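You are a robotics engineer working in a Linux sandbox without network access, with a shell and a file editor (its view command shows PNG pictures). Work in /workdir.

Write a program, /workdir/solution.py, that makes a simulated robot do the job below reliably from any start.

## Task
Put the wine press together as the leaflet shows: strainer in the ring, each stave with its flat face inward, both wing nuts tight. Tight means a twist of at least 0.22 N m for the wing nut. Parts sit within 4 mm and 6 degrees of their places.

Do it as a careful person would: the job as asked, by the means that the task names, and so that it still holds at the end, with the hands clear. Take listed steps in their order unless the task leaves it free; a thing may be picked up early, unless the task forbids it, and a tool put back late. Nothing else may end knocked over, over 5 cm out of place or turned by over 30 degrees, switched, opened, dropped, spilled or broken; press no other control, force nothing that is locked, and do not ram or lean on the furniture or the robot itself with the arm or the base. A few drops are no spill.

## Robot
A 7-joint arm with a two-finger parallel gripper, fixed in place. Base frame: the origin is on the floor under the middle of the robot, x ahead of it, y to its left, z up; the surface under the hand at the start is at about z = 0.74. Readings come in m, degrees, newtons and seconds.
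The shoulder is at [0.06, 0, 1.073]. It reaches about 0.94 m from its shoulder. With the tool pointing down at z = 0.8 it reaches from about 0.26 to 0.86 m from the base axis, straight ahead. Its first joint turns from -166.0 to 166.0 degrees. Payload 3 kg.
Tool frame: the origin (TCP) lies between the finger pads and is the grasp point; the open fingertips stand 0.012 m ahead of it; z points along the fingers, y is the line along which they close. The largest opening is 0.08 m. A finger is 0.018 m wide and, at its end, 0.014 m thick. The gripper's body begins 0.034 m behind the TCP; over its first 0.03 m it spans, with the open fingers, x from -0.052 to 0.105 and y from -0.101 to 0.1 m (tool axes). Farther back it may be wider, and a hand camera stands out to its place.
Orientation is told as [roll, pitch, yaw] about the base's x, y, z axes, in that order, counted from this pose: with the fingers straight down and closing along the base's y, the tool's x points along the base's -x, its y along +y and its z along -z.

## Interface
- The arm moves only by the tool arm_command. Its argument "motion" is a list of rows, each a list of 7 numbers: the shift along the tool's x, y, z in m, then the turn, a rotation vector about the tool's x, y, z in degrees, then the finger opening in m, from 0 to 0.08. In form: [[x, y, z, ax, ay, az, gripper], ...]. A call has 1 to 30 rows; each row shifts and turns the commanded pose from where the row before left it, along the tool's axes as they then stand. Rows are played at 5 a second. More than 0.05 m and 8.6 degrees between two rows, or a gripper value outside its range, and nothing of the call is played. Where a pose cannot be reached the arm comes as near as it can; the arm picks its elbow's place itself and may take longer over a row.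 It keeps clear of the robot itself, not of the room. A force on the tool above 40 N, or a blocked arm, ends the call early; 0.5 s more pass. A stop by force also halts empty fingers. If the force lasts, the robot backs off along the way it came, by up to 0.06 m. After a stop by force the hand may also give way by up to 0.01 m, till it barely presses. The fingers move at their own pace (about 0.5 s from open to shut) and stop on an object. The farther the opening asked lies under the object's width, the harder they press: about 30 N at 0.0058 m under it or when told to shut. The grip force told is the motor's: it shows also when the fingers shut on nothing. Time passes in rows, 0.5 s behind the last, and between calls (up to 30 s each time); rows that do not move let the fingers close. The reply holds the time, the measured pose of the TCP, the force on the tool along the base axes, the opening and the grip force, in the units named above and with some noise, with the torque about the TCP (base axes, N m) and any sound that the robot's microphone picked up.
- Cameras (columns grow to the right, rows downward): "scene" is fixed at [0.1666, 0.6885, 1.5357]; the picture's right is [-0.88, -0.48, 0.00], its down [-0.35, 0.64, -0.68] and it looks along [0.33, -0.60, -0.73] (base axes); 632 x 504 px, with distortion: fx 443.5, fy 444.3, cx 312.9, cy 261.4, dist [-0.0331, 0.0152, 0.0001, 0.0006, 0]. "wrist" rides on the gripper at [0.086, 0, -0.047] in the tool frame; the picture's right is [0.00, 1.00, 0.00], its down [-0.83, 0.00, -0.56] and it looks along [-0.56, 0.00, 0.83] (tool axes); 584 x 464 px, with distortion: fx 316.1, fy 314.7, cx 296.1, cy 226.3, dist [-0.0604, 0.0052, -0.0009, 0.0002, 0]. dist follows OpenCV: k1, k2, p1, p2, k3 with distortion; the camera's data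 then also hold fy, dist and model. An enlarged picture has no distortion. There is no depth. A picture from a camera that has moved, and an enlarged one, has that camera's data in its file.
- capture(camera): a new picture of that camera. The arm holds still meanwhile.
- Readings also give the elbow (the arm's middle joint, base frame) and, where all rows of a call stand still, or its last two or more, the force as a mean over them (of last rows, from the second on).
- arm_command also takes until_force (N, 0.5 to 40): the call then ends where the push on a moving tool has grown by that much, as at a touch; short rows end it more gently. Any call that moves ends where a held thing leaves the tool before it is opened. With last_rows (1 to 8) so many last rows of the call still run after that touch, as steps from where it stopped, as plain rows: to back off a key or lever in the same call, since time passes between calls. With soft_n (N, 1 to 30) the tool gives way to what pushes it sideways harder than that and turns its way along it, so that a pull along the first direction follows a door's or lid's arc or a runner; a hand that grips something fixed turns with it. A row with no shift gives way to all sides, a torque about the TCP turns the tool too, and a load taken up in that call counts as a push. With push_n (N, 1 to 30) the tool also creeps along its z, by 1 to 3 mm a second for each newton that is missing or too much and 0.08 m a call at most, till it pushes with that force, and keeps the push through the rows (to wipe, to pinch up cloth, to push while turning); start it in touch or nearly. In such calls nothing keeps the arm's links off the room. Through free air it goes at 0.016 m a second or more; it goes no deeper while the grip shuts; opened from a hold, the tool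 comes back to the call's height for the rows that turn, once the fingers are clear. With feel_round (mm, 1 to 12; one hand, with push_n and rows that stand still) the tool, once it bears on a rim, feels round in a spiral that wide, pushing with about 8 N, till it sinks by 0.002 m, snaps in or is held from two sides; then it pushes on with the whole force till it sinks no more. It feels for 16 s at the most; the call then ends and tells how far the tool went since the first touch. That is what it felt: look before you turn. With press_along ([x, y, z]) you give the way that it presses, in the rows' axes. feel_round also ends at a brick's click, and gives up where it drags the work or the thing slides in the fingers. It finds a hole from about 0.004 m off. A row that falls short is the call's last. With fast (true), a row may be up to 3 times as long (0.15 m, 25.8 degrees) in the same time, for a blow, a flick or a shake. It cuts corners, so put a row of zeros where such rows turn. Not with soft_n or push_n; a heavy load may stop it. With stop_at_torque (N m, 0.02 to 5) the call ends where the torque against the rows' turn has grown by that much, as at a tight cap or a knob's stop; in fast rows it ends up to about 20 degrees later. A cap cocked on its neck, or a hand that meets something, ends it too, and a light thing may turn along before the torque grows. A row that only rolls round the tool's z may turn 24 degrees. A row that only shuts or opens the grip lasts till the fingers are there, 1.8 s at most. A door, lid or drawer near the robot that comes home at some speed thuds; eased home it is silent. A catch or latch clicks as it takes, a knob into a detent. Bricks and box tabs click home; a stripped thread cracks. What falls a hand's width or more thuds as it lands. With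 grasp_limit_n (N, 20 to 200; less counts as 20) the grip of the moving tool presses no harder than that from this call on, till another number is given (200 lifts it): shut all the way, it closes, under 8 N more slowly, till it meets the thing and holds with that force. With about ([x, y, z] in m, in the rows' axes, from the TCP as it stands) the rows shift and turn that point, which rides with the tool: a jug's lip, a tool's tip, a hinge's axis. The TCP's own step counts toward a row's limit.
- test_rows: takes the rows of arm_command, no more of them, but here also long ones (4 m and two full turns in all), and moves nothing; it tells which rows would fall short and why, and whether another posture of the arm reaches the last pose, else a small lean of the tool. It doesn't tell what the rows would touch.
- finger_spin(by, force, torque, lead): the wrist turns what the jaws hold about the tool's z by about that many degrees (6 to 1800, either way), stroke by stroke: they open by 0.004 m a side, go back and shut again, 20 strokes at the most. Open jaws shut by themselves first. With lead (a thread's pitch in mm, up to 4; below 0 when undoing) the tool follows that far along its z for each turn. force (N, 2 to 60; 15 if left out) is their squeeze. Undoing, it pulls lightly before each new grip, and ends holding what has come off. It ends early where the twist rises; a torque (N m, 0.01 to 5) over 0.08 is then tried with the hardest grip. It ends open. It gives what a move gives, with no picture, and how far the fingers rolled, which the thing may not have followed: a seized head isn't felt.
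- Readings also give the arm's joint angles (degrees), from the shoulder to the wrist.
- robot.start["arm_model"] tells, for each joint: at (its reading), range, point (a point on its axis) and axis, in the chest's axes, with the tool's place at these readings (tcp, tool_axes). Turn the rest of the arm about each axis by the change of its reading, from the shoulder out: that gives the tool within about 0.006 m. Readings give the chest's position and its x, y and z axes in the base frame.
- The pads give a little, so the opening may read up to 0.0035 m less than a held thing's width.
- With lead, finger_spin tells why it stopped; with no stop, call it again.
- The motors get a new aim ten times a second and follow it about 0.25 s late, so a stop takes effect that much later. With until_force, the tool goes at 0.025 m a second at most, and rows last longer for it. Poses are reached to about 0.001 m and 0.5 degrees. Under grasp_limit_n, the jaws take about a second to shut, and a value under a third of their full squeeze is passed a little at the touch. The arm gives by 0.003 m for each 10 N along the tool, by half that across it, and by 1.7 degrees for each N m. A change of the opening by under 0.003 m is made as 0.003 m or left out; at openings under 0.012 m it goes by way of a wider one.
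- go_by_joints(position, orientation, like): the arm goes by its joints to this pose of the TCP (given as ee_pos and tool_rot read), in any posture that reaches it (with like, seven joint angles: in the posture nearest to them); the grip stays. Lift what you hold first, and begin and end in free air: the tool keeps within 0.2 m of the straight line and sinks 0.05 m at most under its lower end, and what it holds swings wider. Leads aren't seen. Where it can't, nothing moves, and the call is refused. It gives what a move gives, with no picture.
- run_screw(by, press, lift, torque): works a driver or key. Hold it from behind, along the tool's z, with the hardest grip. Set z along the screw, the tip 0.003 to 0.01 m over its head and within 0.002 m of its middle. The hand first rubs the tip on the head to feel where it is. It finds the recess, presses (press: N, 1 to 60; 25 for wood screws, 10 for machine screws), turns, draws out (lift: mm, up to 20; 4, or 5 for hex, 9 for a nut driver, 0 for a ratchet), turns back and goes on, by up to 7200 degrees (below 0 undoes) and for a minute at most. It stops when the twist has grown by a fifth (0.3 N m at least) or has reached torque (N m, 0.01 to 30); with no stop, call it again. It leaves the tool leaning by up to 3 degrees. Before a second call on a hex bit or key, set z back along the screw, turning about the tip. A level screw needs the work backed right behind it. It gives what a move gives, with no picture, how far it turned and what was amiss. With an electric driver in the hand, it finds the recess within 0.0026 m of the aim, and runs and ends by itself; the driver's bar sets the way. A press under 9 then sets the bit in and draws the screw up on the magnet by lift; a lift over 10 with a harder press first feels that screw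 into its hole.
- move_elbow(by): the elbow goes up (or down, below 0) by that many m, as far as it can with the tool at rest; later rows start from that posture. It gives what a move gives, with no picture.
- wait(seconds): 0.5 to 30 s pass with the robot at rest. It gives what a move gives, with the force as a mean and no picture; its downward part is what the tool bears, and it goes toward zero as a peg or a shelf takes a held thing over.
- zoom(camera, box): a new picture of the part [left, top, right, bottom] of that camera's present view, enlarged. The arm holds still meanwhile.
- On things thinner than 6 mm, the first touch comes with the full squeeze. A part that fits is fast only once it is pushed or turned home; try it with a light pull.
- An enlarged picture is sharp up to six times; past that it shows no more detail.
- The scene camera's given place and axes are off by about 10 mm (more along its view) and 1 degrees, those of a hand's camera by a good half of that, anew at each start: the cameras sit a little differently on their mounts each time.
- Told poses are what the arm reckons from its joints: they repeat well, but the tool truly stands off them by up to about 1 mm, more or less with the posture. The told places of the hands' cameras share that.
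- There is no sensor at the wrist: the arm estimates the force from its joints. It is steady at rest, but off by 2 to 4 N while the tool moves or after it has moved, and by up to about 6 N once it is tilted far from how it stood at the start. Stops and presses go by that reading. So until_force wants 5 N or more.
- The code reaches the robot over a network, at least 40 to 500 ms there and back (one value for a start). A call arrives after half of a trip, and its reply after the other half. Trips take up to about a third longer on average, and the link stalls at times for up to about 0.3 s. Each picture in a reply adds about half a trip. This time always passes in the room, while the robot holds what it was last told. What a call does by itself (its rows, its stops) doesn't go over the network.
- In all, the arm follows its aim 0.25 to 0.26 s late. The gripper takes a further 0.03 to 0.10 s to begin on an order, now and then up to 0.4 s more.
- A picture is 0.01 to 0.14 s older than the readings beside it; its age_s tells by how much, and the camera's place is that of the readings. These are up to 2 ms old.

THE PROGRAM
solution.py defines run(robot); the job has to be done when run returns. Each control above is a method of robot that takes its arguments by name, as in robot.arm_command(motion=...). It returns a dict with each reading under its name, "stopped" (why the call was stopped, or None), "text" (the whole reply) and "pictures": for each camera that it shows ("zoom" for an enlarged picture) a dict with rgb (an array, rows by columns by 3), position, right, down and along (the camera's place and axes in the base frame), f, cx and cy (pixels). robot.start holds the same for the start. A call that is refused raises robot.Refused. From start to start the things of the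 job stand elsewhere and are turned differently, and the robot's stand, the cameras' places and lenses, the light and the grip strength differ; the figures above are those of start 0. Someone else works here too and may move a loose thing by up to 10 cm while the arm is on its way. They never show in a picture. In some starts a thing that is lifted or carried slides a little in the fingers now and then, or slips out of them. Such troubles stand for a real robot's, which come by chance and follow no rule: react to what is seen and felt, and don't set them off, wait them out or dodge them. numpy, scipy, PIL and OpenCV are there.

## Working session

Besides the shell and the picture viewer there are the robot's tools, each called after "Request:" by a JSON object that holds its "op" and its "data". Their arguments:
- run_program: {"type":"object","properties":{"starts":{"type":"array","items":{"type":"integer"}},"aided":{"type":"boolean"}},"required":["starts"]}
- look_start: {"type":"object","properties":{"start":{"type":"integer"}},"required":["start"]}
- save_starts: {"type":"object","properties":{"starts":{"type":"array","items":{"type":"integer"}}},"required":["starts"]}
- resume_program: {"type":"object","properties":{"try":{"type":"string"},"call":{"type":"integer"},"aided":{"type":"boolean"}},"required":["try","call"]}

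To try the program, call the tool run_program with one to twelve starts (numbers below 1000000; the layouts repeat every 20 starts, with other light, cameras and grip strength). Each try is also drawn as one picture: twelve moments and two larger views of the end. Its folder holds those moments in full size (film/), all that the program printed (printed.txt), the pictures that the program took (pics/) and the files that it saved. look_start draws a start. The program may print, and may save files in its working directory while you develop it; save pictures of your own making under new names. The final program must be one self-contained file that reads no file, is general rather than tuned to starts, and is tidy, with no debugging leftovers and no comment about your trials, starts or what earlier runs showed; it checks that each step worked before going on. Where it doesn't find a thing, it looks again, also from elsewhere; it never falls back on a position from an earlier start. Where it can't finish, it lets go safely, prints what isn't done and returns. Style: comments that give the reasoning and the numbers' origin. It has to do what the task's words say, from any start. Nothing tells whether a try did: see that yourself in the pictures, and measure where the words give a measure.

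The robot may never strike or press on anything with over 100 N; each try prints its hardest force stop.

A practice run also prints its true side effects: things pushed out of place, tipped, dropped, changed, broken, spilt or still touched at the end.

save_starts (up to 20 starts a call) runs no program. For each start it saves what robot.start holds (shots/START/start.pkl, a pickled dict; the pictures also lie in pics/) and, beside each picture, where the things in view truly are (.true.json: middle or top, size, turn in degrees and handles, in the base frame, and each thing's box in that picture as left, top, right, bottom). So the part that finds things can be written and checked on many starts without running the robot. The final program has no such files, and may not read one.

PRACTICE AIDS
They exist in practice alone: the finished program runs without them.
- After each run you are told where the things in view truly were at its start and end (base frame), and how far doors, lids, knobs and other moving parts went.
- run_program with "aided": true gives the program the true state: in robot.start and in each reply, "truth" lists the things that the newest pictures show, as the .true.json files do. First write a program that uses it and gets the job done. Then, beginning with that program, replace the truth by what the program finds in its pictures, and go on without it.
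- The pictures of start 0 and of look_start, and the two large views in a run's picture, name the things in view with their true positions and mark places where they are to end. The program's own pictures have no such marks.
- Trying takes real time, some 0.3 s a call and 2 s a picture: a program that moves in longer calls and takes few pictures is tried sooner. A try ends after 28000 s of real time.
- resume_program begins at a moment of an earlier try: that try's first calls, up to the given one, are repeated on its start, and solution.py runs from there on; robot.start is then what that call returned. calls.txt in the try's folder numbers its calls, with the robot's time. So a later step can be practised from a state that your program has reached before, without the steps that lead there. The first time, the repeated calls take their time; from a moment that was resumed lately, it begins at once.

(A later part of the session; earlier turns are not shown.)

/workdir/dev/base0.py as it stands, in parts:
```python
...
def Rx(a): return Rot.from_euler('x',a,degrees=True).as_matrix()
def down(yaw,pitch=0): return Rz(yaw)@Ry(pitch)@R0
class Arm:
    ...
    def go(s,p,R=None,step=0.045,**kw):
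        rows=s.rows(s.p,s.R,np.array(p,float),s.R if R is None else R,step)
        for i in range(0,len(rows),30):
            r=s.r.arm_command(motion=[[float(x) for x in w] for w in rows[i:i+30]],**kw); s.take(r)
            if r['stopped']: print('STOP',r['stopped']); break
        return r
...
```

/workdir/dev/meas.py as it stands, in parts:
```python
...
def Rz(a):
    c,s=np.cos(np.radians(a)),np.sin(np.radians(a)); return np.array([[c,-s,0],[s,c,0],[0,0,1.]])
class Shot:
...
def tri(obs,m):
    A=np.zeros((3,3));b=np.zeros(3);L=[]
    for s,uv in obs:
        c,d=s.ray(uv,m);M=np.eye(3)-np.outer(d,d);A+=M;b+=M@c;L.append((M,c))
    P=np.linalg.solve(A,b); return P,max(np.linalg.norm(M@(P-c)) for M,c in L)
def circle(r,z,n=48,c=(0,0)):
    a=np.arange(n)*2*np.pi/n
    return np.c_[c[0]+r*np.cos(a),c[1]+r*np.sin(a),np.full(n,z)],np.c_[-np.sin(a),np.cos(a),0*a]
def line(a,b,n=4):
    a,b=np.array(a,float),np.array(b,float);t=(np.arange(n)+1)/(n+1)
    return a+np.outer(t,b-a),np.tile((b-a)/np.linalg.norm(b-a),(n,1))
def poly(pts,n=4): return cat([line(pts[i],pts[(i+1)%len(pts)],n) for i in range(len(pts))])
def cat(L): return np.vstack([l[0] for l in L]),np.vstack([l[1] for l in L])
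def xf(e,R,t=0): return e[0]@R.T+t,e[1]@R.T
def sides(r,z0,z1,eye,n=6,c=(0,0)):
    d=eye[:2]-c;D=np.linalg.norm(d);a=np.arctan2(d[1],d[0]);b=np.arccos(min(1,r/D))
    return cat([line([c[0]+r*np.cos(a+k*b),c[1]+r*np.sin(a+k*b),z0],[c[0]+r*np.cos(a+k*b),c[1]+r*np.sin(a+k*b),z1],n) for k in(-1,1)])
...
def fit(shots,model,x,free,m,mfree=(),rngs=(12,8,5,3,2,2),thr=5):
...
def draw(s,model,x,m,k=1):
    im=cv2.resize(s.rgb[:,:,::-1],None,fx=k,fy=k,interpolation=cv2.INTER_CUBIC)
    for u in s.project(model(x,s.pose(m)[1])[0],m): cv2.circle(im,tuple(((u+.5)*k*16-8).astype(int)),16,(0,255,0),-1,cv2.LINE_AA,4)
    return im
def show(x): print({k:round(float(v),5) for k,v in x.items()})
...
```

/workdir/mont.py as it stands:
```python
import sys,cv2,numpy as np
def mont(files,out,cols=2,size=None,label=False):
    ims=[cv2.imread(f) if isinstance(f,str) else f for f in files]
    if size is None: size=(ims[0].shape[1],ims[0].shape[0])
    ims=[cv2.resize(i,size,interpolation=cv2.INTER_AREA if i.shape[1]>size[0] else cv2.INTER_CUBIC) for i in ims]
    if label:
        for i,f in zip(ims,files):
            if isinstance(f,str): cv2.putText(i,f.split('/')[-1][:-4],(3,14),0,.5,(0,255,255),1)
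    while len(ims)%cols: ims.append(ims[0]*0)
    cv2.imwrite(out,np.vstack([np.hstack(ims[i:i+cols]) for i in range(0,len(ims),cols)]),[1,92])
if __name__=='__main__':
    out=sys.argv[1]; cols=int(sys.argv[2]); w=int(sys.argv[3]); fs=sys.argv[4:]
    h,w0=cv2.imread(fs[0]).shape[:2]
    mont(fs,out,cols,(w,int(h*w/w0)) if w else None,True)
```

View /workdir/v/a.jpg

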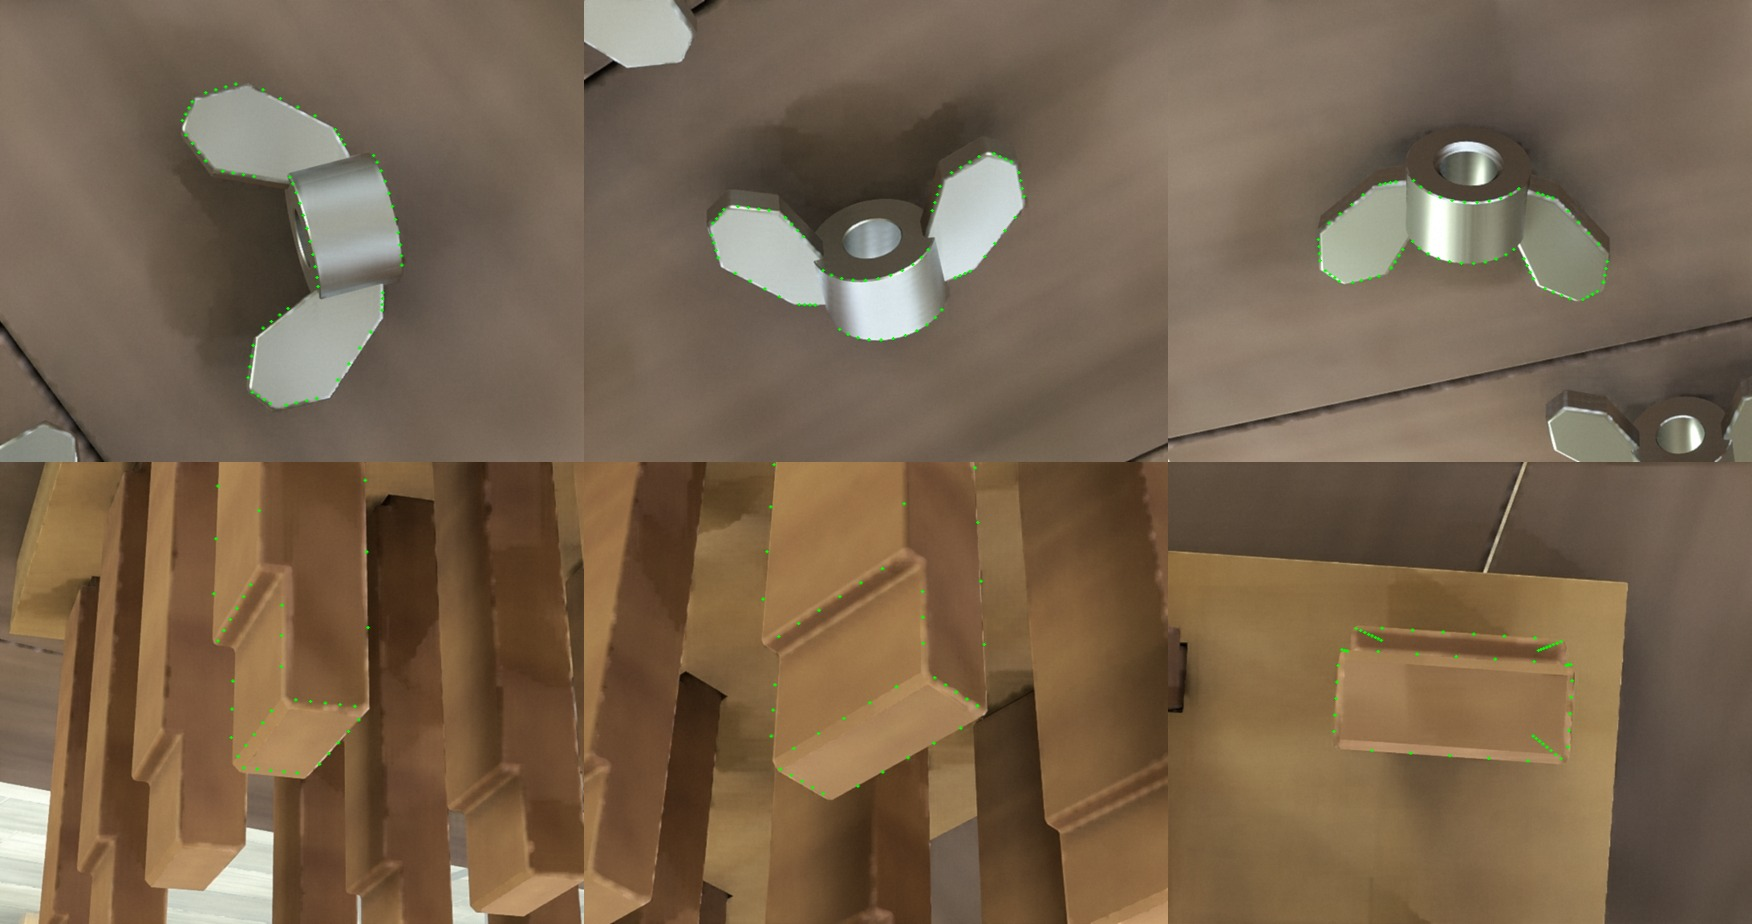

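View /workdir/v/b.jpg

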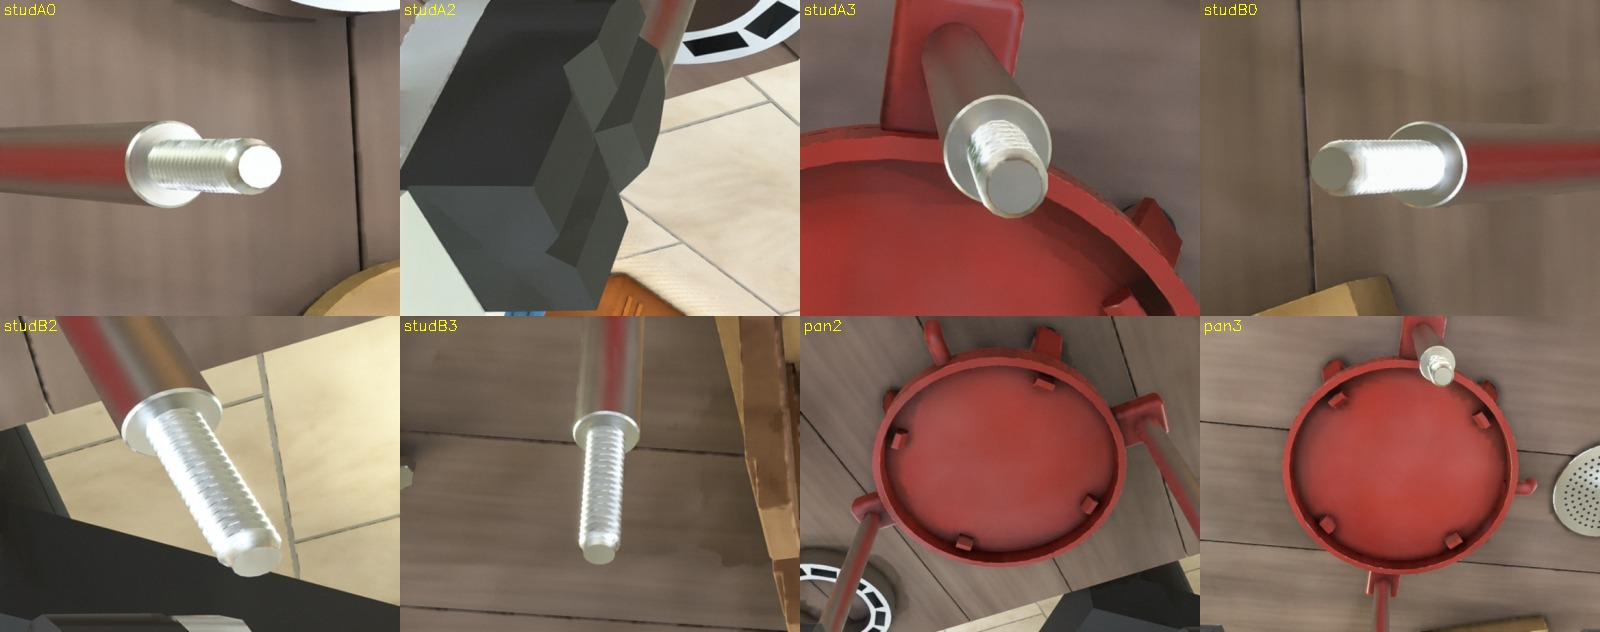

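```bash
cd /workdir/dev; cat > m4.py <<'E'
from meas import *
import sys; sys.path.insert(0,'..')
from mont import mont
S=pickle.load(open('../runs/005_start11/shots.pkl','rb'))
Z={n:Shot(w) for n,p,R,w in S}
m=np.array([-0.0006,-0.0011,0.0006,0.0061,-0.0034,-0.0096])
def T(*o): 
    P,e=tri([(Z[n],u) for n,u in o],m);return P,round(e*1000,2)
def pan(x,eye):
    R=Rz(x['yaw']);o=np.array([x['x'],x['y'],0]);e=(eye-o)@R
    E=[circle(x['ro'],x['z'],72),circle(x['ri'],x['z'],72)]
    return xf(cat(E),R,o)
sh=[Z[f'pan{i}'] for i in range(4)]
p=dict(x=.3255,y=.3813,z=.7983,yaw=132,ro=.0817,ri=.0768)
p,_=fit(sh,pan,p,['x','y','z','ro','ri'],m,rngs=(4,3,2,2));show(p)
def post(x,eye):
    R=Rz(x['yaw']);o=np.array([x['x'],x['y'],0]);e=(eye-o)@R;E=[]
    for k in(-1,1):
        c=(k*x['d'],0)
        E+=[circle(x['rt'],x['zt'],16,c),circle(x['rp'],x['zs'],24,c),sides(x['rs'],x['zs']+.008,x['zt']-.003,e,6,c),sides(x['rp'],x['zs']-.03,x['zs']-.003,e,6,c)]
    return xf(cat(E),R,o)
sh2=[Z[k] for k in['studA0','studA3','studB0','studB2','studB3']]
q=dict(x=.3255,y=.3816,yaw=132,d=.1037,rt=.003,zt=.9355,rp=.007,zs=.908,rs=.004)
q,_=fit(sh2,post,q,['x','y','yaw','d','zt','zs'],m,rngs=(15,10,8,5));q,_=fit(sh2,post,q,list(q),m,rngs=(5,4,3,2));show(q)
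loc=lambda P:(P[0]-[p['x'],p['y'],0])@Rz(132)
for a,b in [((198,149),(742-584,157)),((181,133),(731-584,148)),((383,146),(1008-584,158)),((402,128),(1020-584,148)),((205,332),(786-584,303)),((379,332),(963-584,303)),((190,318),(770-584,293))]:
    P=T(('pan0',a),('pan1',b));l=loc(P);print('lug',l,np.hypot(*l[:2]),P[1])
P=T(('pan0',(68,209)),('pan1',(616-584,209)));print('ear',loc(P),P[1])
def beam(x,eye):
    R=Rz(x['yaw']);o=np.array([x['x'],x['y'],0]);e=(eye-o)@R;l,w,z=x['l'],x['w'],x['z']
    E=[poly([[-l,-w,z],[l,-w,z],[l,w,z],[-l,w,z]],14),circle(x['rh'],z,12,(x['d'],0)),circle(x['rh'],z,12,(-x['d'],0)),circle(x['rk'],x['zk'],16)]
    s=np.sign(e[1]);E+=[line([-l,s*w,x['zb']],[l,s*w,x['zb']],14),circle(x['rp'],x['zp'],32),sides(x['rk'],x['zk']-.016,x['zk'],e,3)]
    return xf(cat(E),R,o)
sh3=[Z[k+str(i)] for k in['beam','beamC'] for i in range(3)]
b=dict(x=.203,y=.635,yaw=124.7,l=.117,w=.015,z=.786,rh=.0046,d=.104,rk=.0095,zk=.8662,zb=.774,rp=.047,zp=.75)
b,_=fit(sh3,beam,b,list(b),m,rngs=(8,6,5,4,3,2,2));show(b)
loc=lambda P:(P[0]-[b['x'],b['y'],0])@Rz(b['yaw'])
P=T(('beam0',(141,694-462)),('beam1',(729-584,785-462)));print('bar end',loc(P),P[1])
mont([draw(s,pan,p,m) for s in sh[:2]]+[draw(sh2[3],post,q,m)]+[draw(sh3[i],beam,b,m) for i in(1,2,4)],'../v/a.jpg',3,(500,397))
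S=pickle.load(open('../runs/004_start11/shots.pkl','rb'));Z={n:Shot(w) for n,p,R,w in S}
def strainer(x,eye):
    o=np.array([x['x'],x['y'],0]);e=eye-o
    return xf(cat([circle(x['r'],x['z'],48),circle(x['rk'],x['zk'],16),sides(x['rk'],x['zk']-.012,x['zk'],e,3)]),np.eye(3),o)
s,_=fit([Z[f'str{i}_z2.5'] for i in range(3)],strainer,dict(x=.472,y=.4995,r=.0465,z=.743,rk=.009,zk=.772),['x','y','r','z','rk','zk'],m,rngs=(6,4,3,2));show(s)
E
python3 m4.py
```

```text
n 428 med 0.364 in 0.85
{'x': 0.32527, 'y': 0.38134, 'z': 0.79838, 'yaw': 132.0, 'ro': 0.08171, 'ri': 0.07614}
n 295 med 0.709 in 0.6
n 262 med 0.337 in 0.73
{'x': 0.32548, 'y': 0.38156, 'yaw': 132.11895, 'd': 0.10358, 'rt': 0.00302, 'zt': 0.93683, 'rp': 0.00698, 'zs': 0.91242, 'rs': 0.00401}
lug [-0.0513  0.0438  0.791 ] 0.06744648840235878 2.68
lug [-0.0567  0.0512  0.7947] 0.07634662616114117 0.02
lug [0.0506 0.0448 0.7924] 0.06759003704987139 3.4
lug [0.0566 0.0529 0.7966] 0.07750012068527035 0.31
lug [-0.0458 -0.0518  0.7894] 0.06915180002687032 0.19
lug [ 0.0455 -0.0524  0.7882] 0.06938457722946201 0.21
lug [-0.0535 -0.0446  0.7888] 0.0696353159541635 0.0
ear [-0.1165  0.0125  0.7884] 0.62
n 689 med 0.317 in 0.87
{'x': 0.20329, 'y': 0.63461, 'yaw': 124.71632, 'l': 0.11781, 'w': 0.01509, 'z': 0.78613, 'rh': 0.00477, 'd': 0.10391, 'rk': 0.01, 'zk': 0.86613, 'zb': 0.77269, 'rp': 0.04894, 'zp': 0.75122}
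bar end [-0.0652  0.0005  0.8583] 0.83
n 205 med 0.53 in 0.79
{'x': 0.47116, 'y': 0.49902, 'r': 0.04619, 'z': 0.74419, 'rk': 0.00892, 'zk': 0.77254}
```

View /workdir/v/a.jpg

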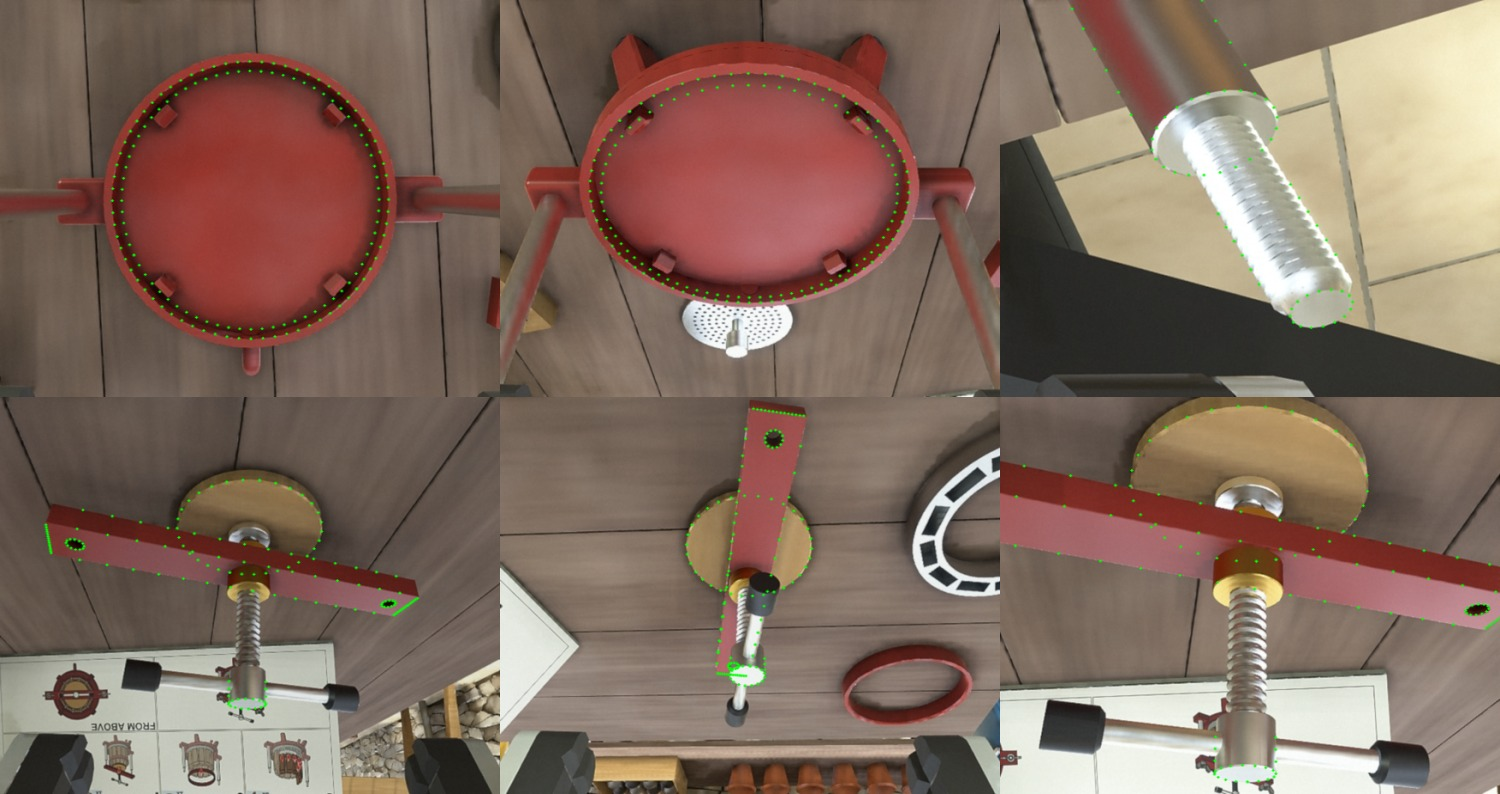

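```bash
cd /workdir; cat > dev/exp.py <<'E'
np.set_printoptions(precision=4,suppress=True,linewidth=200)
M=np.array([-0.0006,-0.0011,0.0006,0.0061,-0.0034,-0.0096]);BIAS=np.array([-.0009,-.0006,.0001])
class A2(Arm):
    def __init__(s,robot,g=.08):
        s.r=robot; s.take(robot.start); s.g=g; s.shots=[]
        s.Rm=np.array([[0,-.8269,-.5623],[1,0,0],[0,-.5623,.8269]]); s.tm=np.array([.0859,0,-.0475])
    def take(s,r):
        Arm.take(s,r); s.p=s.p+BIAS
    def still(s,**kw):
        s.take(s.r.arm_command(motion=[[0,0,0,0,0,0,s.g]]*2,**kw))
    def fine(s,p,R,n=2):
        for i in range(n):
            s.go(p,R,step=.02); s.still()
        s.say('fine',(s.p-p)*1000,Rot.from_matrix(s.R@R.T).as_rotvec(degrees=True))
    def grip(s,g,**kw):
        s.g=g; s.take(s.r.arm_command(motion=[[0,0,0,0,0,0,g]],**kw)); s.still(); s.say('grip',g)
    def say(s,*a):
        l=s.last; print(*a,'| t',l['time'],'p',s.p,'F',l['contact_force'],'T',l['ft_torque'],'w',l['gripper_width'],l['finger_force'],l['stopped'] or '',[k+':'+str(l[k]) for k in l if k not in KNOWN])
    def zoom(s,name,P,z):
        R=s.R@s.Rm@Rot.from_rotvec(M[3:]).as_matrix(); c=s.p+s.R@(s.tm+s.Rm@M[:3])
        X=(np.array(P)-c)@R; x=X[:2]/X[2]; x=x*(1-.06*(x@x)); u=x*316+[296,226]
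        w,h=292/z,232/z; u=np.clip(u,[w,h],[584-w,464-h])
        r=s.r.zoom(camera='wrist',box=[int(u[0]-w),int(u[1]-h),int(u[0]+w),int(u[1]+h)])
        s.keep(name,r)
    def keep(s,name,r):
        s.shots.append((name,s.p,s.R,r['pictures']['zoom']))
        cv2.imwrite(f'{name}.png',r['pictures']['zoom']['rgb'][:,:,::-1]); pickle.dump(s.shots,open('shots.pkl','wb'))
        s.truth=r.get('truth')
    def scene(s,name,P,z):
        c=np.array([0.5194,-0.0791,1.7327]);R=np.array([[0.9562,0.2927,0],[0.2581,-0.8432,-0.4716],[-0.1381,0.451,-0.8818]])
        X=R@(np.array(P)-c);u=X[:2]/X[2]*490+[313,261];w,h=316/z,252/z;u=np.clip(u,[w,h],[632-w,504-h])
        s.keep(name,s.r.zoom(camera='scene',box=[int(u[0]-w),int(u[1]-h),int(u[0]+w),int(u[1]+h)]))
    def tr(s,name):
        T=s.truth['things'] if isinstance(s.truth,dict) else s.truth
        for t in T:
            if name in t['name'] and np.hypot(t['centre'][0]-.33,t['centre'][1]-.385)<.12: print('  TRUE',t['name'],t['centre'],t['yaw'],t['tilt'],t['foot_top_z'])
KNOWN={'stopped','text','time','ee_pos','tool_rot','contact_force','ft_torque','gripper_width','finger_force','joint angles','elbow','chest position','chest axes','pictures','truth',"joints allow a turn about the tool's z of",'arm_model'}
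def U(a): return np.array([np.cos(np.radians(a)),np.sin(np.radians(a)),0])
Z=np.array([0,0,1.]);PAN=np.array([.3254,.3815,0]);PY=132.1
E
cat dev/base0.py dev/exp.py - > solution.py <<'E'
def run(robot):
    a=A2(robot)
    a.go([.45,.3,1.1],down(-10+90)); a.still(); a.scene('hand0',a.p+Z*.05,2.5)
    a.go([.45,.3,1.1],down(80,-0)@Rx(-50)); a.still(); a.scene('hand1',a.p,2.5)
    a.go([.45,.3,1.1],down(10,0)@Rx(55)); a.still(); a.scene('hand2',a.p,2.5)
    a.go([.3,.4,1.05],down(60)); a.still(); p0=a.p.copy();R0_=a.R
    for row in [[.0003,0,0,0,0,0]]*3+[[-.0003,0,0,0,0,0]]*3+[[0,.0003,0,0,0,0]]*2+[[0,0,0,.2,0,0]]*3+[[0,0,0,0,0,.2]]*3+[[0]*6]*2:
        a.take(robot.arm_command(motion=[row+[.08]])); q=R0_.T@(a.p-p0)*1000; a.still()
        print(row,q,R0_.T@(a.p-p0)*1000,Rot.from_matrix(R0_.T@a.R).as_rotvec(degrees=True).round(2))
    C=np.array([.0838,.4862,0]); ry=-53.29
    ga=ry+15+30*1   # grip at a web
    G=C+U(ga)*.0576+Z*(.76-.010+.012); R=down(ga+90)
    a.g=.045; a.go(G+Z*.15,R); a.go(G+Z*.02,R); a.fine(G,R); a.grip(0)
    a.go(G+Z*.04,R,step=.02); a.still(); a.say('lift'); a.zoom('ringheld',C+Z*.8,1.3)
    a.go(G+Z*.25,R)
    pa=PY+15-30*4; R=down(pa+90); G=PAN+U(pa)*.0576
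    a.go(G+Z*1.01,R); a.go(G+Z*.85,R); a.fine(G+Z*.825,R); a.zoom('ringover',PAN+Z*.8,1.3); a.scene('ringover_s',PAN+Z*.8,4)
    a.go(G+Z*.79,R,step=.003,until_force=6); a.still(); a.say('down'); a.zoom('ringdown',PAN+Z*.8,1.3);a.tr('ring')
    a.grip(.04); a.go(a.p+Z*.2); a.still(); a.zoom('ringin',PAN+Z*.8,2); a.tr('ring'); a.tr('pan')
    S=np.array([.4712,.499,0]); R=down(46)
    a.go(S+Z*1.0,R); a.go(S+Z*.79,R); a.fine(S+Z*.767,R); a.grip(0); a.go(S+Z*1.0,R); a.still(); a.say('strainer'); a.zoom('strheld',a.p-Z*.025,1.3)
    R=down(PY-90+90*0+45);a.go(PAN+Z*1.0,R); a.go(PAN+Z*.86,R); a.fine(PAN+Z*.835,R)
    a.go(PAN+Z*.80,R,step=.003,until_force=6); a.still(); a.say('down'); a.zoom('strdown',PAN+Z*.8,1.3);a.tr('strainer')
    a.grip(.04); a.go(a.p+Z*.2); a.still(); a.zoom('strin',PAN+Z*.8,2); a.tr('strainer');a.tr('ring'); a.tr('pan')
E
```

```text
(no output)
```

Request:
{"op": "run_program", "data": {"starts": [11], "aided": true}}

```text
start 11: the program ran to its end; ended at 101 s after 96 calls; force stops 0; side effects: none; picture: runs/006_start11/film.png
truly, at the start (base frame, m): press pan middle [0.335, 0.39, 0.838], turned 132.0 degrees; stave ring middle [0.084, 0.487, 0.75], turned -53.0 degrees; round strainer middle [0.472, 0.5, 0.756], turned -40.0 degrees; oak stave middle [0.523, 0.258, 0.798], turned -119.0 degrees; oak stave middle [0.572, 0.231, 0.798], turned -119.0 degrees; oak stave middle [0.621, 0.204, 0.798], turned -119.0 degrees; oak stave middle [0.67, 0.177, 0.798], turned -119.0 degrees; oak stave middle [0.548, 0.303, 0.798], turned -119.0 degrees; oak stave middle [0.597, 0.276, 0.798], turned -119.0 degrees; oak stave middle [0.646, 0.249, 0.798], turned -119.0 degrees; oak stave middle [0.695, 0.223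, 0.798], turned -119.0 degrees; oak stave middle [0.573, 0.349, 0.798], turned -119.0 degrees; oak stave middle [0.622, 0.322, 0.798], turned -119.0 degrees; oak stave middle [0.671, 0.295, 0.798], turned -119.0 degrees; oak stave middle [0.72, 0.268, 0.798], turned -119.0 degrees; basket hoop middle [-0.059, 0.661, 0.749], turned -144.0 degrees
truly, at the end (base frame, m): press pan middle [0.335, 0.39, 0.838], turned 132.0 degrees; stave ring middle [0.326, 0.382, 0.795], turned -16.0 degrees; round strainer middle [0.326, 0.383, 0.801], turned 1.0 degrees; oak stave middle [0.523, 0.258, 0.798], turned -119.0 degrees; oak stave middle [0.572, 0.231, 0.798], turned -119.0 degrees; oak stave middle [0.621, 0.204, 0.798], turned -119.0 degrees; oak stave middle [0.67, 0.177, 0.798], turned -119.0 degrees; oak stave middle [0.548, 0.303, 0.798], turned -119.0 degrees; oak stave middle [0.597, 0.276, 0.798], turned -119.0 degrees; oak stave middle [0.646, 0.249, 0.798], turned -119.0 degrees; oak stave middle [0.695, 0.223, 0.798], turned -119.0 degrees; oak stave middle [0.573, 0.349, 0.798], turned -119.0 degrees; oak stave middle [0.622, 0.322, 0.798], turned -119.0 degrees; oak stave middle [0.671, 0.295, 0.798], turned -119.0 degrees; oak stave middle [0.72, 0.268, 0.798], turned -119.0 degrees; basket hoop middle [-0.059, 0.661, 0.749], turned -144.0 degrees
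0.0707  0.2122  0.2898] | t 51.2 p [0.1405 0.4776 0.7619] F [-0.1, -1.4, -2.1] T [0.12, -0.17, 0.0] w 0.045 0.1  ['mean force:[-0.11, -1.36, -2.13]']
grip 0 | t 53.2 p [0.1404 0.4775 0.7619] F [-0.1, -1.3, -2.1] T [0.2, -0.12, 0.05] w 0.0211 28.0  ['mean force:[0.12, -1.26, -1.94]']
lift | t 55.4 p [0.141  0.4782 0.8022] F [-0.8, -0.4, -3.6] T [-0.03, -0.33, -0.09] w 0.0211 28.4  ['mean force:[-0.68, -0.46, -3.69]']
fine [ 0.4237 -0.1394 -0.1   ] [-0.3126 -0.0476 -0.0003] | t 64.1 p [0.3771 0.4076 0.8249] F [-1.3, 1.0, -1.1] T [-0.15, -0.38, 0.04] w 0.0209 28.0  ['mean force:[-1.3, 0.95, -1.13]']
STOP stopped in row 7: the force on the tool changed by as much as was asked; the commanded pose now lies on the row's line, as far along as the tool got
down | t 67.5 p [0.3761 0.4081 0.8105] F [-0.3, -1.2, -1.9] T [0.14, -0.3, -0.05] w 0.0209 28.0  ['mean force:[-0.29, -1.13, -1.85]']
  TRUE stave ring [0.326, 0.382, 0.795] -16.0 0 [0.785, 0.806]
grip 0.04 | t 69.6 p [0.3761 0.4078 0.8103] F [0.1, -0.6, 0.2] T [0.02, -0.12, -0.09] w 0.04 0.0  ['mean force:[0.07, -0.53, 0.18]']
  TRUE stave ring [0.326, 0.382, 0.795] -16.0 0 [0.785, 0.805]
  TRUE press pan [0.335, 0.39, 0.838] 132.0 0 [0.74, 0.936]
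fine [-0.1  0.1  0.3] [-0.0719  0.0695 -0.    ] | t 80.5 p [0.4711 0.4991 0.7673] F [-0.5, -0.9, 0.0] T [0.08, -0.24, 0.01] w 0.04 0.0  ['mean force:[-0.56, -0.88, -0.06]']
grip 0 | t 82.5 p [0.4711 0.4992 0.7673] F [-0.4, -0.9, -0.2] T [0.08, -0.19, 0.0] w 0.0175 28.7  ['mean force:[-0.53, -1.05, -0.1]']
strainer | t 85.3 p [0.4705 0.4986 0.9996] F [-1.3, -0.3, -1.7] T [0.02, -0.29, -0.02] w 0.0175 28.3  ['mean force:[-1.16, -0.32, -1.71]']
fine [-0.3  0.3 -0.1] [0.  0.  0.2] | t 92.8 p [0.3251 0.3818 0.8349] F [0.1, -0.3, -1.2] T [-0.06, -0.1, -0.11] w 0.0175 28.3  ['mean force:[0.09, -0.24, -1.14]']
STOP stopped in row 10: the force on the tool changed by as much as was asked; the commanded pose now lies on the row's line, as far along as the tool got
down | t 96.4 p [0.3251 0.3817 0.8121] F [-1.5, -2.1, 3.2] T [-0.07, -0.22, -0.03] w 0.0175 27.9  ['mean force:[-1.39, -1.78, 2.51]']
  TRUE round strainer [0.326, 0.383, 0.801] 1.0 0 [0.785, 0.817]
grip 0.04 | t 98.5 p [0.3251 0.3817 0.8121] F [-1.3, -1.7, 2.5] T [-0.01, -0.16, -0.03] w 0.0405 0.1  ['mean force:[-1.33, -1.7, 2.54]']
  TRUE round strainer [0.326, 0.383, 0.801] 1.0 0 [0.785, 0.817]
  TRUE stave ring [0.326, 0.382, 0.795] -16.0 0 [0.785, 0.805]
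  TRUE press pan [0.335, 0.39, 0.838] 132.0 0 [0.74, 0.936]
```

```bash
cd /workdir; D=runs/006_start11; head -17 $D/printed.txt | cut -c1-150; python3 mont.py v/a.jpg 3 560 $D/hand[012].png $D/ring{held,down}.png $D/strin.png
```

```text
[0.0003, 0, 0, 0, 0, 0] [ 0.8602  0.8889 -0.1001] [ 0.8102  0.8023 -0.1   ] [ 0.   0.1 -0. ]
[0.0003, 0, 0, 0, 0, 0] [ 0.8102  0.8023 -0.1   ] [ 0.8102  0.8023 -0.1   ] [ 0.   0.1 -0. ]
[0.0003, 0, 0, 0, 0, 0] [ 0.8102  0.8023 -0.1   ] [ 0.8102  0.8023 -0.1   ] [ 0.   0.1 -0. ]
[-0.0003, 0, 0, 0, 0, 0] [ 0.8102  0.8023 -0.1   ] [ 0.8102  0.8023 -0.1   ] [ 0.   0.1 -0. ]
[-0.0003, 0, 0, 0, 0, 0] [ 0.8102  0.8023 -0.1   ] [ 0.8102  0.8023 -0.1   ] [ 0.   0.1 -0. ]
[-0.0003, 0, 0, 0, 0, 0] [ 0.8102  0.8023 -0.1   ] [ 0.8102  0.8023 -0.1   ] [ 0.   0.1 -0. ]
[0, 0.0003, 0, 0, 0, 0] [ 0.8102  0.8023 -0.1   ] [ 0.8102  0.8023 -0.1   ] [ 0.   0.1 -0. ]
[0, 0.0003, 0, 0, 0, 0] [ 0.0079  1.6117 -0.2056] [ 0.0445  1.4751 -0.205 ] [ 0.   0.1 -0. ]
[0, 0, 0, 0.2, 0, 0] [ 0.0445  1.4751 -0.205 ] [ 0.0445  1.4751 -0.205 ] [ 0.   0.1 -0. ]
[0, 0, 0, 0.2, 0, 0] [ 0.0445  1.4751 -0.205 ] [ 0.0445  1.4751 -0.205 ] [ 0.   0.1 -0. ]
[0, 0, 0, 0.2, 0, 0] [ 0.0579  1.6983 -0.2057] [ 0.0079  1.6117 -0.2056] [0.7 0.  0. ]
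[0, 0, 0, 0, 0, 0.2] [ 0.0079  1.6117 -0.2056] [ 0.0579  1.6983 -0.2057] [0.7 0.  0. ]
[0, 0, 0, 0, 0, 0.2] [ 0.0079  1.6117 -0.2056] [ 0.0079  1.6117 -0.2056] [0.7 0.  0.5]
[0, 0, 0, 0, 0, 0.2] [ 0.0079  1.6117 -0.2056] [ 0.0079  1.6117 -0.2056] [0.7 0.  0.5]
[0, 0, 0, 0, 0, 0] [ 0.0079  1.6117 -0.2056] [ 0.0579  1.6983 -0.2057] [0.7 0.  0.5]
[0, 0, 0, 0, 0, 0] [ 0.0079  1.6117 -0.2056] [ 0.0079  1.6117 -0.2056] [0.7 0.  0.5]
fine [-0.2981 -0.295  -0.1   ] [-0.0707  0.2122  0.2898] | t 51.2 p [0.1405 0.4776 0.7619] F [-0.1, -1.4, -2.1] T [0.12, -0.17, 0.0] w 0.045 0.1  ['me
```

View /workdir/v/a.jpg

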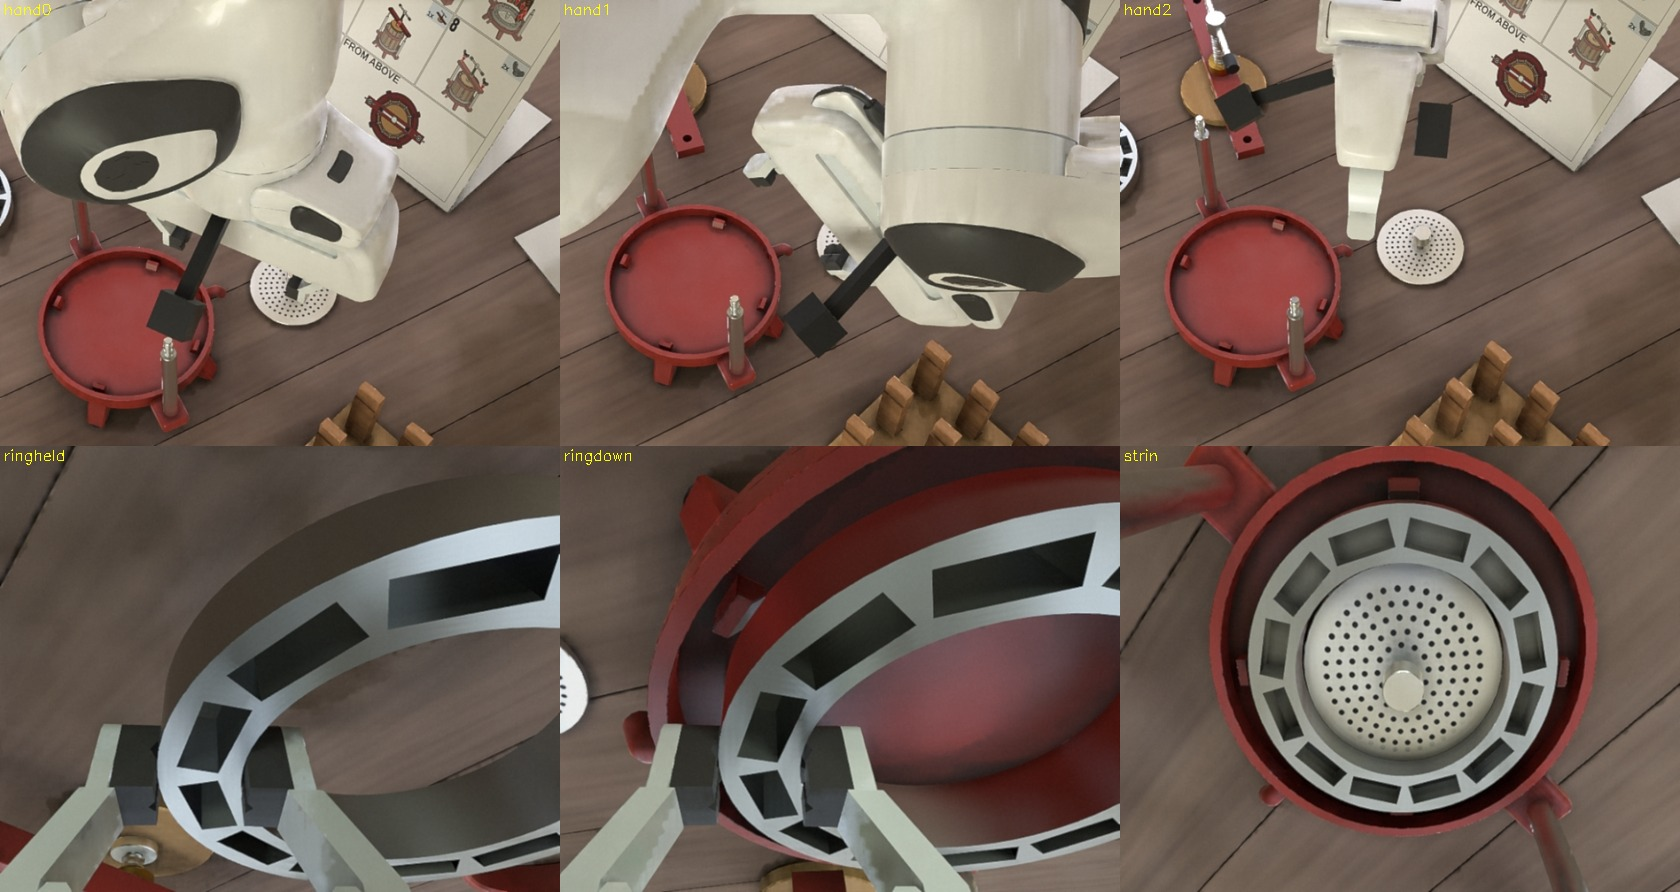

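```bash
cd /workdir; tail -3 runs/006_start11/calls.txt; cat >> dev/exp.py <<'E'
def to(s,p,R=None,step=.045,**kw):
    p=np.array(p,float);R=s.R if R is None else R
    d=p-s.p;L=np.linalg.norm(d)
    pre=p-d/L*.003 if L>.006 else p+Z*.003
    rows=s.rows(s.p,s.R,pre,R,step)+s.rows(pre,R,p,R)
    for i in range(0,len(rows),30):
        r=s.r.arm_command(motion=[[float(x) for x in w] for w in rows[i:i+30]],**kw); s.take(r)
        if r['stopped']: print('STOP',r['stopped'][:70]); break
    s.err=(((s.p-p)*1000).round(2),Rot.from_matrix(s.R@R.T).as_rotvec(degrees=True).round(2))
A2.to=to
def yaw_of(R): return np.degrees(np.arctan2(-R[1,0],-R[0,0]))
def rel(y,p): return (y-np.degrees(np.arctan2(p[1],p[0]))+135)%360-135
def travel(s,p,yaw):
    y0=yaw_of(s.R);r0=rel(y0,s.p);r1=rel(yaw,p)
    az=lambda p:np.degrees(np.arctan2(p[1],p[0]))
    mid=(s.p+p)/2
    if abs(r1+az(p)-r0-az(s.p))>150: s.go(mid,down((r0+r1)/2+az(mid)))
    s.to(p,down(yaw))
A2.travel=travel
E
cat dev/base0.py dev/meas.py dev/exp.py - > solution.py <<'E'
def run(robot):
    a=A2(robot,.03)
    a.zoom('r',PAN+Z*.8,2)
    x=dict(x=.3254,y=.3815,z=.805,yaw=-16.3,ro=.068,ri=.0473,a=.0518,b=.0621,w=.01216)
    x,_=fit([Shot(a.shots[-1][3])],ring,x,['x','y','yaw'],M,rngs=(8,6,4,2));show(x)
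    C=np.array([x['x'],x['y'],0]); ph=x['yaw']+150
    for k in range(12):
        S=np.array([.5229,.2581,0])+U(-28.8)*.056*(k%4)+U(61.2)*.052*(k//4)
        th=ph+30*k
        # camera (tool +x) lies opposite to U(yaw)
        sg=-1 if -100<rel(th-90,C)<190 else 1
        a.g=.03; a.travel(S+Z*1.03,-118.8+90*sg); a.to(S+Z*.875); a.to(S+Z*.850,down(-118.8+90*sg)); e=a.err; a.grip(0)
        a.to(S+Z*.88,step=.01); a.to(S+Z*1.06)
        G=C+U(th)*.057; R=down(th+90*sg)
        a.travel(G+U(th)*.008+Z*1.06,th+90*sg); a.to(G+U(th)*.008+Z*.925,R); a.to(G+Z*.914,R); print(k,sg,e,a.err)
        a.zoom(f'h{k}',G+Z*.81,3); a.tr('stave') if k<1 else 0
        if k in(0,7): a.zoom(f'w{k}',G+Z*.85,1.2)
        near=k in(0,6,4,10,2,8)
        a.go(G+Z*(.904 if near else .890),R,step=.003,until_force=6); a.say('down')
        a.grip(.016); a.to(a.p+Z*.04); a.g=.03; a.to(a.p+Z*.09)
    a.zoom('end',PAN+Z*.85,1.5); a.tr(''); a.scene('end_s',PAN+Z*.85,4)
E
sed -i "s/s.still(); s.say('grip',g)/s.still()/" solution.py dev/exp.py
```

```text
94 100.1 s arm_command
95 101.1 s arm_command
96 101.2 s zoom
```

Request:
{"op": "resume_program", "data": {"try": "006_start11", "call": 95, "aided": true}}

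```text
start 11: the program ran to its end; ended at 386 s after 202 calls; force stops 0; side effects: none; picture: runs/007_start11/film.png
truly, at the start (base frame, m): press pan middle [0.335, 0.39, 0.838], turned 132.0 degrees; stave ring middle [0.084, 0.487, 0.75], turned -53.0 degrees; round strainer middle [0.472, 0.5, 0.756], turned -40.0 degrees; oak stave middle [0.523, 0.258, 0.798], turned -119.0 degrees; oak stave middle [0.572, 0.231, 0.798], turned -119.0 degrees; oak stave middle [0.621, 0.204, 0.798], turned -119.0 degrees; oak stave middle [0.67, 0.177, 0.798], turned -119.0 degrees; oak stave middle [0.548, 0.303, 0.798], turned -119.0 degrees; oak stave middle [0.597, 0.276, 0.798], turned -119.0 degrees; oak stave middle [0.646, 0.249, 0.798], turned -119.0 degrees; oak stave middle [0.695, 0.223, 0.798], turned -119.0 degrees; oak stave middle [0.573, 0.349, 0.798], turned -119.0 degrees; oak stave middle [0.622, 0.322, 0.798], turned -119.0 degrees; oak stave middle [0.671, 0.295, 0.798], turned -119.0 degrees; oak stave middle [0.72, 0.268, 0.798], turned -119.0 degrees; basket hoop middle [-0.059, 0.661, 0.749], turned -144.0 degrees
truly, at the end (base frame, m): press pan middle [0.335, 0.39, 0.838], turned 132.0 degrees; stave ring middle [0.326, 0.382, 0.795], turned -16.0 degrees; round strainer middle [0.326, 0.383, 0.801], turned 1.0 degrees; oak stave middle [0.285, 0.424, 0.842], turned 133.0 degrees; oak stave middle [0.27, 0.398, 0.842], turned 164.0 degrees; oak stave middle [0.269, 0.368, 0.842], turned -166.0 degrees; oak stave middle [0.283, 0.342, 0.842], turned -136.0 degrees; oak stave middle [0.309, 0.326, 0.842], turned -106.0 degrees; oak stave middle [0.339, 0.325, 0.842], turned -76.0 degrees; oak stave middle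 [0.366, 0.34, 0.842], turned -46.0 degrees; oak stave middle [0.382, 0.365, 0.842], turned -16.0 degrees; oak stave middle [0.383, 0.396, 0.842], turned 14.0 degrees; oak stave middle [0.368, 0.422, 0.842], turned 44.0 degrees; oak stave middle [0.342, 0.438, 0.842], turned 74.0 degrees; oak stave middle [0.312, 0.439, 0.842], turned 104.0 degrees; basket hoop middle [-0.059, 0.661, 0.749], turned -144.0 degrees
 0.12, -0.26, -0.1 ]), array([ 0.18,  0.13, -0.  ])) (array([0.22, 0.75, 0.5 ]), array([ 0.07, -0.07,  0.18]))
STOP stopped in row 9: the force on the tool changed by as much as was asked; the commanded pose now lies on the row's line, as far along as the tool got
down | t 325.9 p [0.3661 0.4197 0.8937] F [-1.1, -1.1, 1.2] T [0.08, -0.27, -0.07] w 0.0094 27.8 stopped in row 9: the force on the tool changed by as much as was asked; the commanded pose now lies on the row's line, as far along as the tool got ["stopped in row 9:the force on the tool changed by as much as was asked; the commanded pose now lies on the row's line, as far along as the tool got"]
10 -1 (array([-0.25,  0.42,  0.3 ]), array([-0.14, -0.26, -0.1 ])) (array([-0.06, -0.37,  0.2 ]), array([-0.14,  0.25, -0.22]))
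down | t 354.1 p [0.3409 0.4362 0.9039] F [0.6, -0.8, 1.7] T [-0.08, -0.16, -0.08] w 0.0092 28.0  []
11 -1 (array([-0.42,  0.1 , -0.2 ]), array([-0.18, -0.13,  0.2 ])) (array([-0.17,  0.17, -0.2 ]), array([-0.17,  0.27,  0.38]))
STOP stopped in row 8: the force on the tool changed by as much as was asked; the commanded pose now lies on the row's line, as far along as the tool got
down | t 381.6 p [0.3117 0.4368 0.8934] F [0.3, -1.4, 1.4] T [0.05, -0.24, 0.05] w 0.0094 28.3 stopped in row 8: the force on the tool changed by as much as was asked; the commanded pose now lies on the row's line, as far along as the tool got ["stopped in row 8:the force on the tool changed by as much as was asked; the commanded pose now lies on the row's line, as far along as the tool got"]
  TRUE press pan [0.335, 0.39, 0.838] 132.0 0 [0.74, 0.936]
  TRUE stave ring [0.326, 0.382, 0.795] -16.0 0 [0.785, 0.805]
  TRUE round strainer [0.326, 0.383, 0.801] 1.0 0 [0.785, 0.817]
  TRUE oak stave [0.285, 0.424, 0.842] 133.0 0 [0.789, 0.894]
  TRUE oak stave [0.27, 0.398, 0.842] 164.0 0 [0.789, 0.894]
  TRUE oak stave [0.269, 0.368, 0.842] -166.0 0 [0.789, 0.894]
  TRUE oak stave [0.283, 0.342, 0.842] -136.0 0 [0.789, 0.894]
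  TRUE oak stave [0.309, 0.326, 0.842] -106.0 0 [0.789, 0.894]
  TRUE oak stave [0.339, 0.325, 0.842] -76.0 0 [0.789, 0.894]
  TRUE oak stave [0.366, 0.34, 0.842] -46.0 0 [0.789, 0.894]
  TRUE oak stave [0.382, 0.365, 0.842] -16.0 0 [0.789, 0.894]
  TRUE oak stave [0.383, 0.396, 0.842] 14.0 0 [0.789, 0.894]
  TRUE oak stave [0.368, 0.422, 0.842] 44.0 0 [0.789, 0.894]
  TRUE oak stave [0.342, 0.438, 0.842] 74.0 0 [0.789, 0.894]
  TRUE oak stave [0.312, 0.439, 0.842] 104.0 0 [0.789, 0.894]
```

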